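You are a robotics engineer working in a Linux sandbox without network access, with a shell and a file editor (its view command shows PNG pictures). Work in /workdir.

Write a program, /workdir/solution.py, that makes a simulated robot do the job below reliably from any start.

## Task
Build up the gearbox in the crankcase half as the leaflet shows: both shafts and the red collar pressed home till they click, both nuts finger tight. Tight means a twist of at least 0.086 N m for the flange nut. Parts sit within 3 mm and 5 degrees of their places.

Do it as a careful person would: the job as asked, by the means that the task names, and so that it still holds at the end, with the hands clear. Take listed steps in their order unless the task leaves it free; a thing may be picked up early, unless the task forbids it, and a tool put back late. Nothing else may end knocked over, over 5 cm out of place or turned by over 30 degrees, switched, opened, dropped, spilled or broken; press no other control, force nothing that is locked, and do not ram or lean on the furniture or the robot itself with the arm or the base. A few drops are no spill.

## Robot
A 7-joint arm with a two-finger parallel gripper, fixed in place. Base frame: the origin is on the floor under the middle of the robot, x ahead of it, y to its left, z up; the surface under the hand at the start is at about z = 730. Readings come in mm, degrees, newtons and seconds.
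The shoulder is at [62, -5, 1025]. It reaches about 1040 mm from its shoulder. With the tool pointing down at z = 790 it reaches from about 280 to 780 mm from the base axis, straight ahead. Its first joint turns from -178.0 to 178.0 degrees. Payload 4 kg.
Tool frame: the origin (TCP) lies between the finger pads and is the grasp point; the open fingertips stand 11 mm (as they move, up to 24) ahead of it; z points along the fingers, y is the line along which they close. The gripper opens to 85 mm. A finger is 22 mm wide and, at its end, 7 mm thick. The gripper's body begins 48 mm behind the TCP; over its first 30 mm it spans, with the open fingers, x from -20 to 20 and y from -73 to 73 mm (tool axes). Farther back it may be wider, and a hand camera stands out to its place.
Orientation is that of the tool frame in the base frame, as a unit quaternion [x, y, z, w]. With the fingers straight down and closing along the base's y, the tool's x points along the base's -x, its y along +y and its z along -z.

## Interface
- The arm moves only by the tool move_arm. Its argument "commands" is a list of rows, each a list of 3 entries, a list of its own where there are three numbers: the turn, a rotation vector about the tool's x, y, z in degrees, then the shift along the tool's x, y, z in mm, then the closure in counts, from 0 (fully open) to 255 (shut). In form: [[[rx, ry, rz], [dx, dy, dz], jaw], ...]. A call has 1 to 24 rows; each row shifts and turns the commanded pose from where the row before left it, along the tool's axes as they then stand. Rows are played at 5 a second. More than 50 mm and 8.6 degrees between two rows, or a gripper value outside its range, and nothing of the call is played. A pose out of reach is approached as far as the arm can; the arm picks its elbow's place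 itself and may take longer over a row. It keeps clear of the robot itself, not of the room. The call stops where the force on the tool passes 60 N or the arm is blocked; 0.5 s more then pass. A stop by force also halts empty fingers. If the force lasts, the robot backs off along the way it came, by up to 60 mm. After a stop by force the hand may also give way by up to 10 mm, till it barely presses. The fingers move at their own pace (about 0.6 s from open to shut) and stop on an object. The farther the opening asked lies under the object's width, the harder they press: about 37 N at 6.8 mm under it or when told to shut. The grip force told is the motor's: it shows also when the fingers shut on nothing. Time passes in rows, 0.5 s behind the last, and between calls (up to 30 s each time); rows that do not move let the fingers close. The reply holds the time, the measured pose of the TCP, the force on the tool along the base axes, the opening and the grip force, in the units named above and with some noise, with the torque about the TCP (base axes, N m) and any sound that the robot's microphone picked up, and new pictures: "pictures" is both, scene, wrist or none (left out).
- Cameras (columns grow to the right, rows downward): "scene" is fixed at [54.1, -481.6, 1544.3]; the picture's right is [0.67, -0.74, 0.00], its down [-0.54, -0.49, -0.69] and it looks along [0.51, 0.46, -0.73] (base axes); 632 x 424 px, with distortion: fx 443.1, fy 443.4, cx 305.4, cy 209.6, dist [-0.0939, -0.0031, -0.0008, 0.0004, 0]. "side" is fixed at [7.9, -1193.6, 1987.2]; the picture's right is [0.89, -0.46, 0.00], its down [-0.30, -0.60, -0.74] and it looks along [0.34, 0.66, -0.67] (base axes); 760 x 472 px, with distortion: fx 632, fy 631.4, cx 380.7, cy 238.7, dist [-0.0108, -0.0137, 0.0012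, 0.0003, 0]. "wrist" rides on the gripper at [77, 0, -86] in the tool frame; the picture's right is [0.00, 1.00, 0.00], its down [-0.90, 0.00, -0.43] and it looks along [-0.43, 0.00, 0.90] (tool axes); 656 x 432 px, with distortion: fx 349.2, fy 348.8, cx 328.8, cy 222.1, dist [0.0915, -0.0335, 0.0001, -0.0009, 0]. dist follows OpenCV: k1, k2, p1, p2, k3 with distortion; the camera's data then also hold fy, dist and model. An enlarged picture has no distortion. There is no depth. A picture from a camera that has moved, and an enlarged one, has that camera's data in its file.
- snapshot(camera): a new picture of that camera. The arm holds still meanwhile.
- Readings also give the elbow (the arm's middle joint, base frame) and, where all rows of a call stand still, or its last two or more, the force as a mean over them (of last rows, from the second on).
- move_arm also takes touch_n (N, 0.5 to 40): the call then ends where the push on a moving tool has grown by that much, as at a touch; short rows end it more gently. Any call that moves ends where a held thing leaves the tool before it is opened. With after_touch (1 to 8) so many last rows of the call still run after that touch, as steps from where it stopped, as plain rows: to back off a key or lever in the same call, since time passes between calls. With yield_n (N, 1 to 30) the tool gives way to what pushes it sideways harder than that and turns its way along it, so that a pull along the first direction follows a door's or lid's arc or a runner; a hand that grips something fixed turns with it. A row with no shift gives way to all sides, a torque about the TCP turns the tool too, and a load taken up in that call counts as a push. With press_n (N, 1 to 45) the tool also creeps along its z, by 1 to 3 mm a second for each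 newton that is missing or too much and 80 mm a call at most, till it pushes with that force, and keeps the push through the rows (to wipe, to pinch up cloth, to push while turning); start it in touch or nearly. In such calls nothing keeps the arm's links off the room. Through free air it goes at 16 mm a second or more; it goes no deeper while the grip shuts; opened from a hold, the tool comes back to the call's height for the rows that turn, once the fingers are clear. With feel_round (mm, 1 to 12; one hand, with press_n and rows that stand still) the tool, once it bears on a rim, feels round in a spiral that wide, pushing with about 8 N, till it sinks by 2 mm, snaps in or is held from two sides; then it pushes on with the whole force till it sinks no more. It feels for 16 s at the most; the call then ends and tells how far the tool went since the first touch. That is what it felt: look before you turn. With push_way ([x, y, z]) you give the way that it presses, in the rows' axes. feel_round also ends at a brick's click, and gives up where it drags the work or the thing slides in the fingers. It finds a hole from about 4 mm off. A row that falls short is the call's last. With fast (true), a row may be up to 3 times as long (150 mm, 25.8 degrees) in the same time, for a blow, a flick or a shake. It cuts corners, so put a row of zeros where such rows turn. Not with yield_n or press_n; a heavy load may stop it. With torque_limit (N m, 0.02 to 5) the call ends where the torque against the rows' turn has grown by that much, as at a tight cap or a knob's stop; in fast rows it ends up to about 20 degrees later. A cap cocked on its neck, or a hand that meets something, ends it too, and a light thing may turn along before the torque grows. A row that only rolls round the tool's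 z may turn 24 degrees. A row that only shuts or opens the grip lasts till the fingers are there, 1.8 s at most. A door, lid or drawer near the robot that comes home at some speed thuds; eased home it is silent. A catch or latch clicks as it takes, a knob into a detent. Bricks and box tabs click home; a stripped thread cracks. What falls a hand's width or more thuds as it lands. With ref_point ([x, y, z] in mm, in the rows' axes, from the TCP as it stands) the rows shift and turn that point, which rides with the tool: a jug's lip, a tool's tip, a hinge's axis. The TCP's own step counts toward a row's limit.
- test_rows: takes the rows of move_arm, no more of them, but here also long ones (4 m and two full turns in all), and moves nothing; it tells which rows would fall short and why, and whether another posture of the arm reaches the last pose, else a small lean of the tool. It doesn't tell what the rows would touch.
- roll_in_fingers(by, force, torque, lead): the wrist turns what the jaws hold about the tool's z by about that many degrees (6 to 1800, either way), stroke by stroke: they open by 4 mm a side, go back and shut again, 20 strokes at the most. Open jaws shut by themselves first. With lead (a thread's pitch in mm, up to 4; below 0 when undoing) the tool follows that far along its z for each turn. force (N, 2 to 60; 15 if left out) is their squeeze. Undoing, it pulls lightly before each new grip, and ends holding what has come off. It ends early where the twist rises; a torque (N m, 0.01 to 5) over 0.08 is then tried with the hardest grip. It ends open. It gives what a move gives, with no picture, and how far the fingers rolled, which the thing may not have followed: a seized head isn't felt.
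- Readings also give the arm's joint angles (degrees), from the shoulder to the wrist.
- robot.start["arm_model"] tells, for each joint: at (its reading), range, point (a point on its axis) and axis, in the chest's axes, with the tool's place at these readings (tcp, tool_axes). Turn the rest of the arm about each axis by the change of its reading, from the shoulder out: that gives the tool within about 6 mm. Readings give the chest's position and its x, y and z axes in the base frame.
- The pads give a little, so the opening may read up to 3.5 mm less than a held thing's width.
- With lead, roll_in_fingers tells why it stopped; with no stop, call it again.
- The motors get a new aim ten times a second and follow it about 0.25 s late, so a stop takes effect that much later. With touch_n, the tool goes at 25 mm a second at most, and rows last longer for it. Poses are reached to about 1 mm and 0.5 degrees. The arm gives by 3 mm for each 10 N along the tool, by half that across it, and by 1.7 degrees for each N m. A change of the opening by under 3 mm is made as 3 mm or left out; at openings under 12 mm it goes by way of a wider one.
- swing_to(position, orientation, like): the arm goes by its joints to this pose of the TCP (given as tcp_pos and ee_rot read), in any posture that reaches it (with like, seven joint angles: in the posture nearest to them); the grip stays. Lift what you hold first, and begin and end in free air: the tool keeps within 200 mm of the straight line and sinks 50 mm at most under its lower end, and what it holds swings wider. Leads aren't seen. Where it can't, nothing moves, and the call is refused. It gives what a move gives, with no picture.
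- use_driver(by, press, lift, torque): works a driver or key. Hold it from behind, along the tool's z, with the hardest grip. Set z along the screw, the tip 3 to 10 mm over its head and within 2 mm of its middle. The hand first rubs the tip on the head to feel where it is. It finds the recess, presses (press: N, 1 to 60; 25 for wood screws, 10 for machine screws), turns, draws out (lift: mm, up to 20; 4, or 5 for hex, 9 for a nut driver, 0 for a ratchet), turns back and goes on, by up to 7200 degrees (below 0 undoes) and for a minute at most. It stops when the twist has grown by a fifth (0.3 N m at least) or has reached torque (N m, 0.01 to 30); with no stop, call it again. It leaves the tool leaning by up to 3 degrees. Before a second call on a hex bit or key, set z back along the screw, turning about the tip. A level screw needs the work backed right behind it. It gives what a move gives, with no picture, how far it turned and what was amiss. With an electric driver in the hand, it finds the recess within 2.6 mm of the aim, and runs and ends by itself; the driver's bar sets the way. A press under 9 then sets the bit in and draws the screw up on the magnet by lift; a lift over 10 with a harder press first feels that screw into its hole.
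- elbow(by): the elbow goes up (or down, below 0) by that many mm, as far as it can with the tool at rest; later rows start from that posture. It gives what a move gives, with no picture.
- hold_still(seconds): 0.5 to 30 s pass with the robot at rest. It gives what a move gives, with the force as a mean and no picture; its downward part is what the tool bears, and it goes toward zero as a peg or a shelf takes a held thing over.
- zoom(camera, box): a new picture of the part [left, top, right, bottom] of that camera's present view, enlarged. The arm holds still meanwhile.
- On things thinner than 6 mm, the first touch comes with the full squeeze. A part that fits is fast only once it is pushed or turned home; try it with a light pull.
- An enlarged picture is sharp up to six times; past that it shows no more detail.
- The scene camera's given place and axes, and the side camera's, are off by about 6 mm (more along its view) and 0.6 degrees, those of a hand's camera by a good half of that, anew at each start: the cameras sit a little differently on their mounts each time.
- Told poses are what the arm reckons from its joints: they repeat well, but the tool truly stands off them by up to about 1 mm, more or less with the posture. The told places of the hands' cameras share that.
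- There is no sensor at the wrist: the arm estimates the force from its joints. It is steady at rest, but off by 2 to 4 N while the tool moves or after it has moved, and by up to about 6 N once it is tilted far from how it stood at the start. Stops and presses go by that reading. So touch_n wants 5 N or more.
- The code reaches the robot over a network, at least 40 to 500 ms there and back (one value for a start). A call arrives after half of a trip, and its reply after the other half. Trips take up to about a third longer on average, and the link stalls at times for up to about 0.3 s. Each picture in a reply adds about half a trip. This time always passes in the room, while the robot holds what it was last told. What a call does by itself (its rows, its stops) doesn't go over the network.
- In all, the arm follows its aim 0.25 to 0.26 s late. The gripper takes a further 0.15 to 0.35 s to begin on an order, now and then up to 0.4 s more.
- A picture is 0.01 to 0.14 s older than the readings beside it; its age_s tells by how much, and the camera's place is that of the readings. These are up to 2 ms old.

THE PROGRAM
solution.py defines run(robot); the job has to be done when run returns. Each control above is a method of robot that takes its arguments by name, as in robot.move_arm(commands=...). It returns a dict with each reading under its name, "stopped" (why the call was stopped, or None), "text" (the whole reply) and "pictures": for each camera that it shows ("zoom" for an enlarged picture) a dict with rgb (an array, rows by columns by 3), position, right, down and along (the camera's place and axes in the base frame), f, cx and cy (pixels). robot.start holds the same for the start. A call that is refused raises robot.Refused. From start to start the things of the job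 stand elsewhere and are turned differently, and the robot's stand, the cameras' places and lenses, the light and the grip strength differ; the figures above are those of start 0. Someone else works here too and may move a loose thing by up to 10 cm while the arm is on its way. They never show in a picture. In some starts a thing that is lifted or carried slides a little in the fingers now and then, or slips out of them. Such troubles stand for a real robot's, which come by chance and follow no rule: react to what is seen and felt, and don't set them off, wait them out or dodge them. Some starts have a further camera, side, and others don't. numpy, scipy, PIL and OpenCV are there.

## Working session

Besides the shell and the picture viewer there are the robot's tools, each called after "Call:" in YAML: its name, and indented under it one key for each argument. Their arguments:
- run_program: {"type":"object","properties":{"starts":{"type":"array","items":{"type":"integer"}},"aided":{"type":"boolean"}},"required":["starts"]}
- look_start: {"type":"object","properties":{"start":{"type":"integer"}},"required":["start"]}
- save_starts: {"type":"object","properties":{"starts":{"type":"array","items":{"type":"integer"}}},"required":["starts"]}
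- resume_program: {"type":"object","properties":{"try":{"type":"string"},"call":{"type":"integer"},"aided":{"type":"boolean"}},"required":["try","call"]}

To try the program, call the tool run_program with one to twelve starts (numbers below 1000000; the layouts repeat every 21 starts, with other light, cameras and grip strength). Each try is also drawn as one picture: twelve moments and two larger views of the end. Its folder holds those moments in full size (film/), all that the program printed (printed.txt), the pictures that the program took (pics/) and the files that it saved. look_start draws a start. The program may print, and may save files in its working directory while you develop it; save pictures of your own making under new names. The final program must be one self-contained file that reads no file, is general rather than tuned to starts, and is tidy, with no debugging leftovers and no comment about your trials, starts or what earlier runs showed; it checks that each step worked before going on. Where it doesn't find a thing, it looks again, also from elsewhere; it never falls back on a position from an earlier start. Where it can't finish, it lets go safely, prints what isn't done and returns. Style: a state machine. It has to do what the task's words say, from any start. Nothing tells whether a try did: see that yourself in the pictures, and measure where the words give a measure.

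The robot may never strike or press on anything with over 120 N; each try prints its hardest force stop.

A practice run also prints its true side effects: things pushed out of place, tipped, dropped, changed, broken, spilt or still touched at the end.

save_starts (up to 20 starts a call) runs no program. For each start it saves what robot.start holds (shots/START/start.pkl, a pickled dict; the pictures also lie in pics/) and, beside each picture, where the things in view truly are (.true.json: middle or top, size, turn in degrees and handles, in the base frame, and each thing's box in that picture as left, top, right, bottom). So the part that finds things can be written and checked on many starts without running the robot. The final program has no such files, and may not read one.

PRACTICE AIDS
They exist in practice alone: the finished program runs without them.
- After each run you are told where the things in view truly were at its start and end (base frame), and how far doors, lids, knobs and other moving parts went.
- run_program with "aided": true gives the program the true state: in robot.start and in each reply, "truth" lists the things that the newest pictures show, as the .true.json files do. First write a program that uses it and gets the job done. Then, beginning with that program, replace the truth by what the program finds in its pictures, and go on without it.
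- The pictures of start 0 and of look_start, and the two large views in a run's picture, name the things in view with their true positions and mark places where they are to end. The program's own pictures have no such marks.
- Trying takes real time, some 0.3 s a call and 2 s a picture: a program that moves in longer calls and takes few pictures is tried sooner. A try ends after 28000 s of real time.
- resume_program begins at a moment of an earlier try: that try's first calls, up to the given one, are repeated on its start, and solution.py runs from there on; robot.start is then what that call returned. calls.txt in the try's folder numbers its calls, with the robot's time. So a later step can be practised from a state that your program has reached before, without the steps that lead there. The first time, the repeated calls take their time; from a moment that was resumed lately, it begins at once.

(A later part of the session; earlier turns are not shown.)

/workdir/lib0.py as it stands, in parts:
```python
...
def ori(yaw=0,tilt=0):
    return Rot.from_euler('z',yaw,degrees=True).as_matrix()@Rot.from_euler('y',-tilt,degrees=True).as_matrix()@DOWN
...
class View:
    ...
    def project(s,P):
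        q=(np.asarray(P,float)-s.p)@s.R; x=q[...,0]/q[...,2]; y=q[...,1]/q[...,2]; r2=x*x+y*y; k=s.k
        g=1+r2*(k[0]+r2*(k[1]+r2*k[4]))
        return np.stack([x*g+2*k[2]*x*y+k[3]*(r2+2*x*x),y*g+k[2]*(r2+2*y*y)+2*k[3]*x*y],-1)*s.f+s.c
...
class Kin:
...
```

View /workdir/my/a.png

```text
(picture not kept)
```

```bash
cd /workdir && cat > lib2.py <<'E'
def tip(w): return float(np.interp(w,[0,18.5,35,60,85],[24,24.2,22.8,18.9,10.8]))
def jaw(w): return int(round(np.interp(w,[0,17.9,34.7,52.1,68.9,85],[255,200,150,100,50,0])))
def rz(a): return Rot.from_euler('z',a,degrees=True).as_matrix()
def azim(p): return np.degrees(np.arctan2(p[1],p[0]-61))
def lean(p,R,reach=715):
    az=azim(p); t=rz(az)@[0,-1,0]
    for a in range(0,60):
        Q=Rot.from_rotvec(t*a,degrees=True).as_matrix()@R
        if np.linalg.norm(p-309.5*Q[:,2]-[61,0,1025])<reach: break
    return Q
class Y:
    def __init__(s,robot):
        s.r=robot; s.j=0; s.K=Kin(robot.start); v=View(robot.start['pictures']['wrist'])
        s.bias=np.array(robot.start['tcp_pos'])-(v.p+v.R@[0,32.3,110.9]); s.take(robot.start)
    def take(s,r):
        s.last=r; s.p=np.array(r['tcp_pos'])-s.bias; s.R=Rot.from_quat(r['ee_rot']).as_matrix()
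        if r['stopped'] or 'heard' in r or 'out of reach' in r['text']: print('  !',r['time_s'],s.p.round(1),r['gripper_width'],r['stopped'],r.get('heard'),'out of reach' in r['text'])
        return r
    def play(s,poses,**k):
        rows=[];p,R=s.p,s.R
        for q,Q in poses:
            rv=Rot.from_matrix(R.T@Q).as_rotvec(degrees=True); n=int(max(1,np.ceil(np.linalg.norm(q-p)/49),np.ceil(np.linalg.norm(rv)/8.5))); d=(q-p)/n
            for i in range(n):
                rows.append([(rv/n).tolist(),(R.T@d).tolist(),s.j]); R=R@Rot.from_rotvec(rv/n,degrees=True).as_matrix()
            p=q
        for i in range(0,len(rows),24):
            r=s.take(s.r.move_arm(commands=rows[i:i+24],**k))
            if r['stopped']: break
        return r
    def go(s,p,R=None,step=45,**k):
        p=np.array(p,float); R=s.R if R is None else R; n=int(max(1,np.ceil(np.linalg.norm(p-s.p)/step))); rv=Rot.from_matrix(s.R.T@R).as_rotvec()
        return s.play([(s.p+(p-s.p)*i/n,s.R@Rot.from_rotvec(rv*i/n).as_matrix()) for i in range(1,n+1)],**k)
    def travel(s,p,R,**k):
        def split(p,R):
            az=azim(p); Q=rz(-az)@R; sw=Rot.align_vectors([Q[:,2]],[[0,0,-1]])[0]; F=sw.inv().as_matrix()@Q
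            return np.r_[az,np.hypot(p[0]-61,p[1]),p[2],np.degrees(np.arctan2(-F[1,0],-F[0,0]))%360-360,sw.as_rotvec(degrees=True)[:2]]
        a=split(s.p,s.R); b=split(np.array(p,float),R); d=b-a
        n=int(np.ceil(max(1,np.linalg.norm([np.radians(d[0])*max(a[1],b[1]),d[1],d[2]])/48,(np.linalg.norm([abs(d[0]+d[3]),d[4],d[5]]))/8.2)))
        P=[]
        for i in range(1,n+1):
            c=a+d*i/n; q=rz(c[0])@[c[1],0,c[2]]+[61,0,0]
            P.append((q,lean(q,rz(c[0])@Rot.from_rotvec([c[4],c[5],0],degrees=True).as_matrix()@ori(c[3]),724)))
        return s.play(P,**k)
    def grip(s,w):
        s.j=jaw(w); return s.take(s.r.move_arm(commands=[[[0,0,0],[0,0,0],s.j]]))
    def zoomat(s,P,rad):
        c=dict(s.r.start['pictures']['wrist']); v=View(c); v.p=s.p+s.R@[77,0,-86]; v.R=s.R@np.array([[0,-.9023,-.4311],[1,0,0],[0,-.4311,.9023]])
        uv=v.project(P); h=rad*349/((np.array(P)-v.p)@v.R[:,2]); h=min(max(h,36),215); u=np.clip(uv[0],1.5*h,656-1.5*h); w=np.clip(uv[1],h,432-h)
        return s.r.zoom(camera='wrist',box=[int(u-1.5*h),int(w-h),int(u+1.5*h),int(w+h)])['pictures']['zoom']
def pack(pic):
    d=dict(pic); d['png']=cv2.imencode('.png',d.pop('rgb'))[1].tobytes(); return d
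E
cat lib0.py lib2.py > solution.py; cat >> solution.py <<'E'
def run(robot):
    t0=time.time(); y=Y(robot); data=[]; T=robot.start['truth']
    def rec(tag,pic,**k): data.append(dict(tag=tag,pic=pack(pic),p=y.p,R=y.R,w=y.last['gripper_width'],q=y.last['joint angles'],**k))
    for x_,y_,yaw in ((520,-310,-90),(560,-20,-90),(560,20,-270),(520,280,-270)):
        y.travel([x_,y_,1100],ori(yaw)); rec('survey',robot.snapshot(camera='wrist')['pictures']['wrist'])
        for t in y.last['truth']:
            if not any(np.allclose(t['centre'],u['centre'],atol=2) for u in T): T=T+[t]
    print('survey',y.last['time_s'],time.time()-t0,y.last['joint angles'])
    case=[t for t in T if 'crank' in t['name']][0]; c=np.array(case['centre'][:2]+[756.]); cy=case['yaw']
    for yaw,back,z,tilt in ((-270,0,990,0),(-270,70,885,0),(-180,0,885,0),(-90,0,885,0),(-90,70,885,0),(-90,70,990,0),(-90,30,890,20)):
        R=ori(yaw)@Rot.from_euler('y',tilt,degrees=True).as_matrix(); p=np.array([c[0],c[1],z])-ori(yaw)[:,0]*back
        y.travel(p,R); y.go(p,R); rec('calib',y.zoomat(c,45)); 
    rec('case',robot.snapshot(camera='wrist')['pictures']['wrist'])
    print('calib',y.last['time_s'],time.time()-t0,y.last['joint angles'])
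    n=0
    for t in T:
        P=np.array(t['centre'],float); w=t['size'][0]
        if w>100 or P[0]>650 or np.hypot(P[0]-61,P[1])>680 or P[1]>400: continue
        if min(np.linalg.norm(P[:2]-u['centre'][:2])-(u['size'][0]/2+(45 if u['size'][2]>20 else 0)) for u in T if u is not t)<w/2+22: continue
        n+=1
        if n>9: break
        h=t['size'][2]; R=ori(azim(P)-120); y.j=jaw(min(85,w+14))
        y.travel([P[0],P[1],915]-R[:,0]*50,R); y.go([P[0],P[1],850]-R[:,0]*50,R); rec('look',y.zoomat(P+[0,0,h/2],w/2+15),name=t['name'],P=P)
        now=min((u for u in robot.snapshot(camera='wrist')['truth'] if u['name']==t['name']),key=lambda u:np.linalg.norm(u['centre']-P),default=t)
        if np.linalg.norm(now['centre']-P)>3: print('MOVED',t['name'],P,now); y.go([*y.p[:2],915]); continue
        z=(731.5 if h<20 else 750)+tip(w); y.go([P[0],P[1],z+40+h],R); y.go([P[0],P[1],z],R,step=25); y.grip(0); w0=y.last['gripper_width']; tg=y.last['time_s']
        def state(tag):
            rec(tag,y.zoomat(y.p+y.R@[0,0,18],38),name=t['name'],dz=z-730); r=robot.snapshot(camera='wrist')
            u=min((u for u in r['truth'] if u['name']==t['name']),key=lambda u:np.linalg.norm(u['centre']-y.p),default=None)
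            if u is None: print('   ',tag,'not seen'); return False
            off=y.R.T@(u['centre']-y.p)-[0,0,z-P[2]]
            if np.linalg.norm(off)>2.2 or u['tilt']>1 or abs(y.last['gripper_width']-w0)>1: print('   SLID',tag,t['name'],off.round(1),u['tilt'],u['centre'],w0,y.last['gripper_width'],round(y.last['time_s']-tg,1))
            return np.linalg.norm(off)<15
        y.go([P[0],P[1],925],R); ok=state('lift')
        if ok: y.travel([c[0],c[1],925],ori(cy if cy<-30 else -180)); ok=state('hover')
        if ok:
            y.travel([P[0],P[1],925],R); y.go([P[0],P[1],z+12],R); y.go([P[0],P[1],z+.3],R,step=6); y.grip(w+12)
        y.go([*y.p[:2],915]); print(t['name'],ok,y.last['time_s'],y.last['joint angles'][2])
    print('end',y.last['time_s'],time.time()-t0)
    pickle.dump(dict(data=data,T=T),open('data.pkl','wb'))
E
```

```text
(no output)
```

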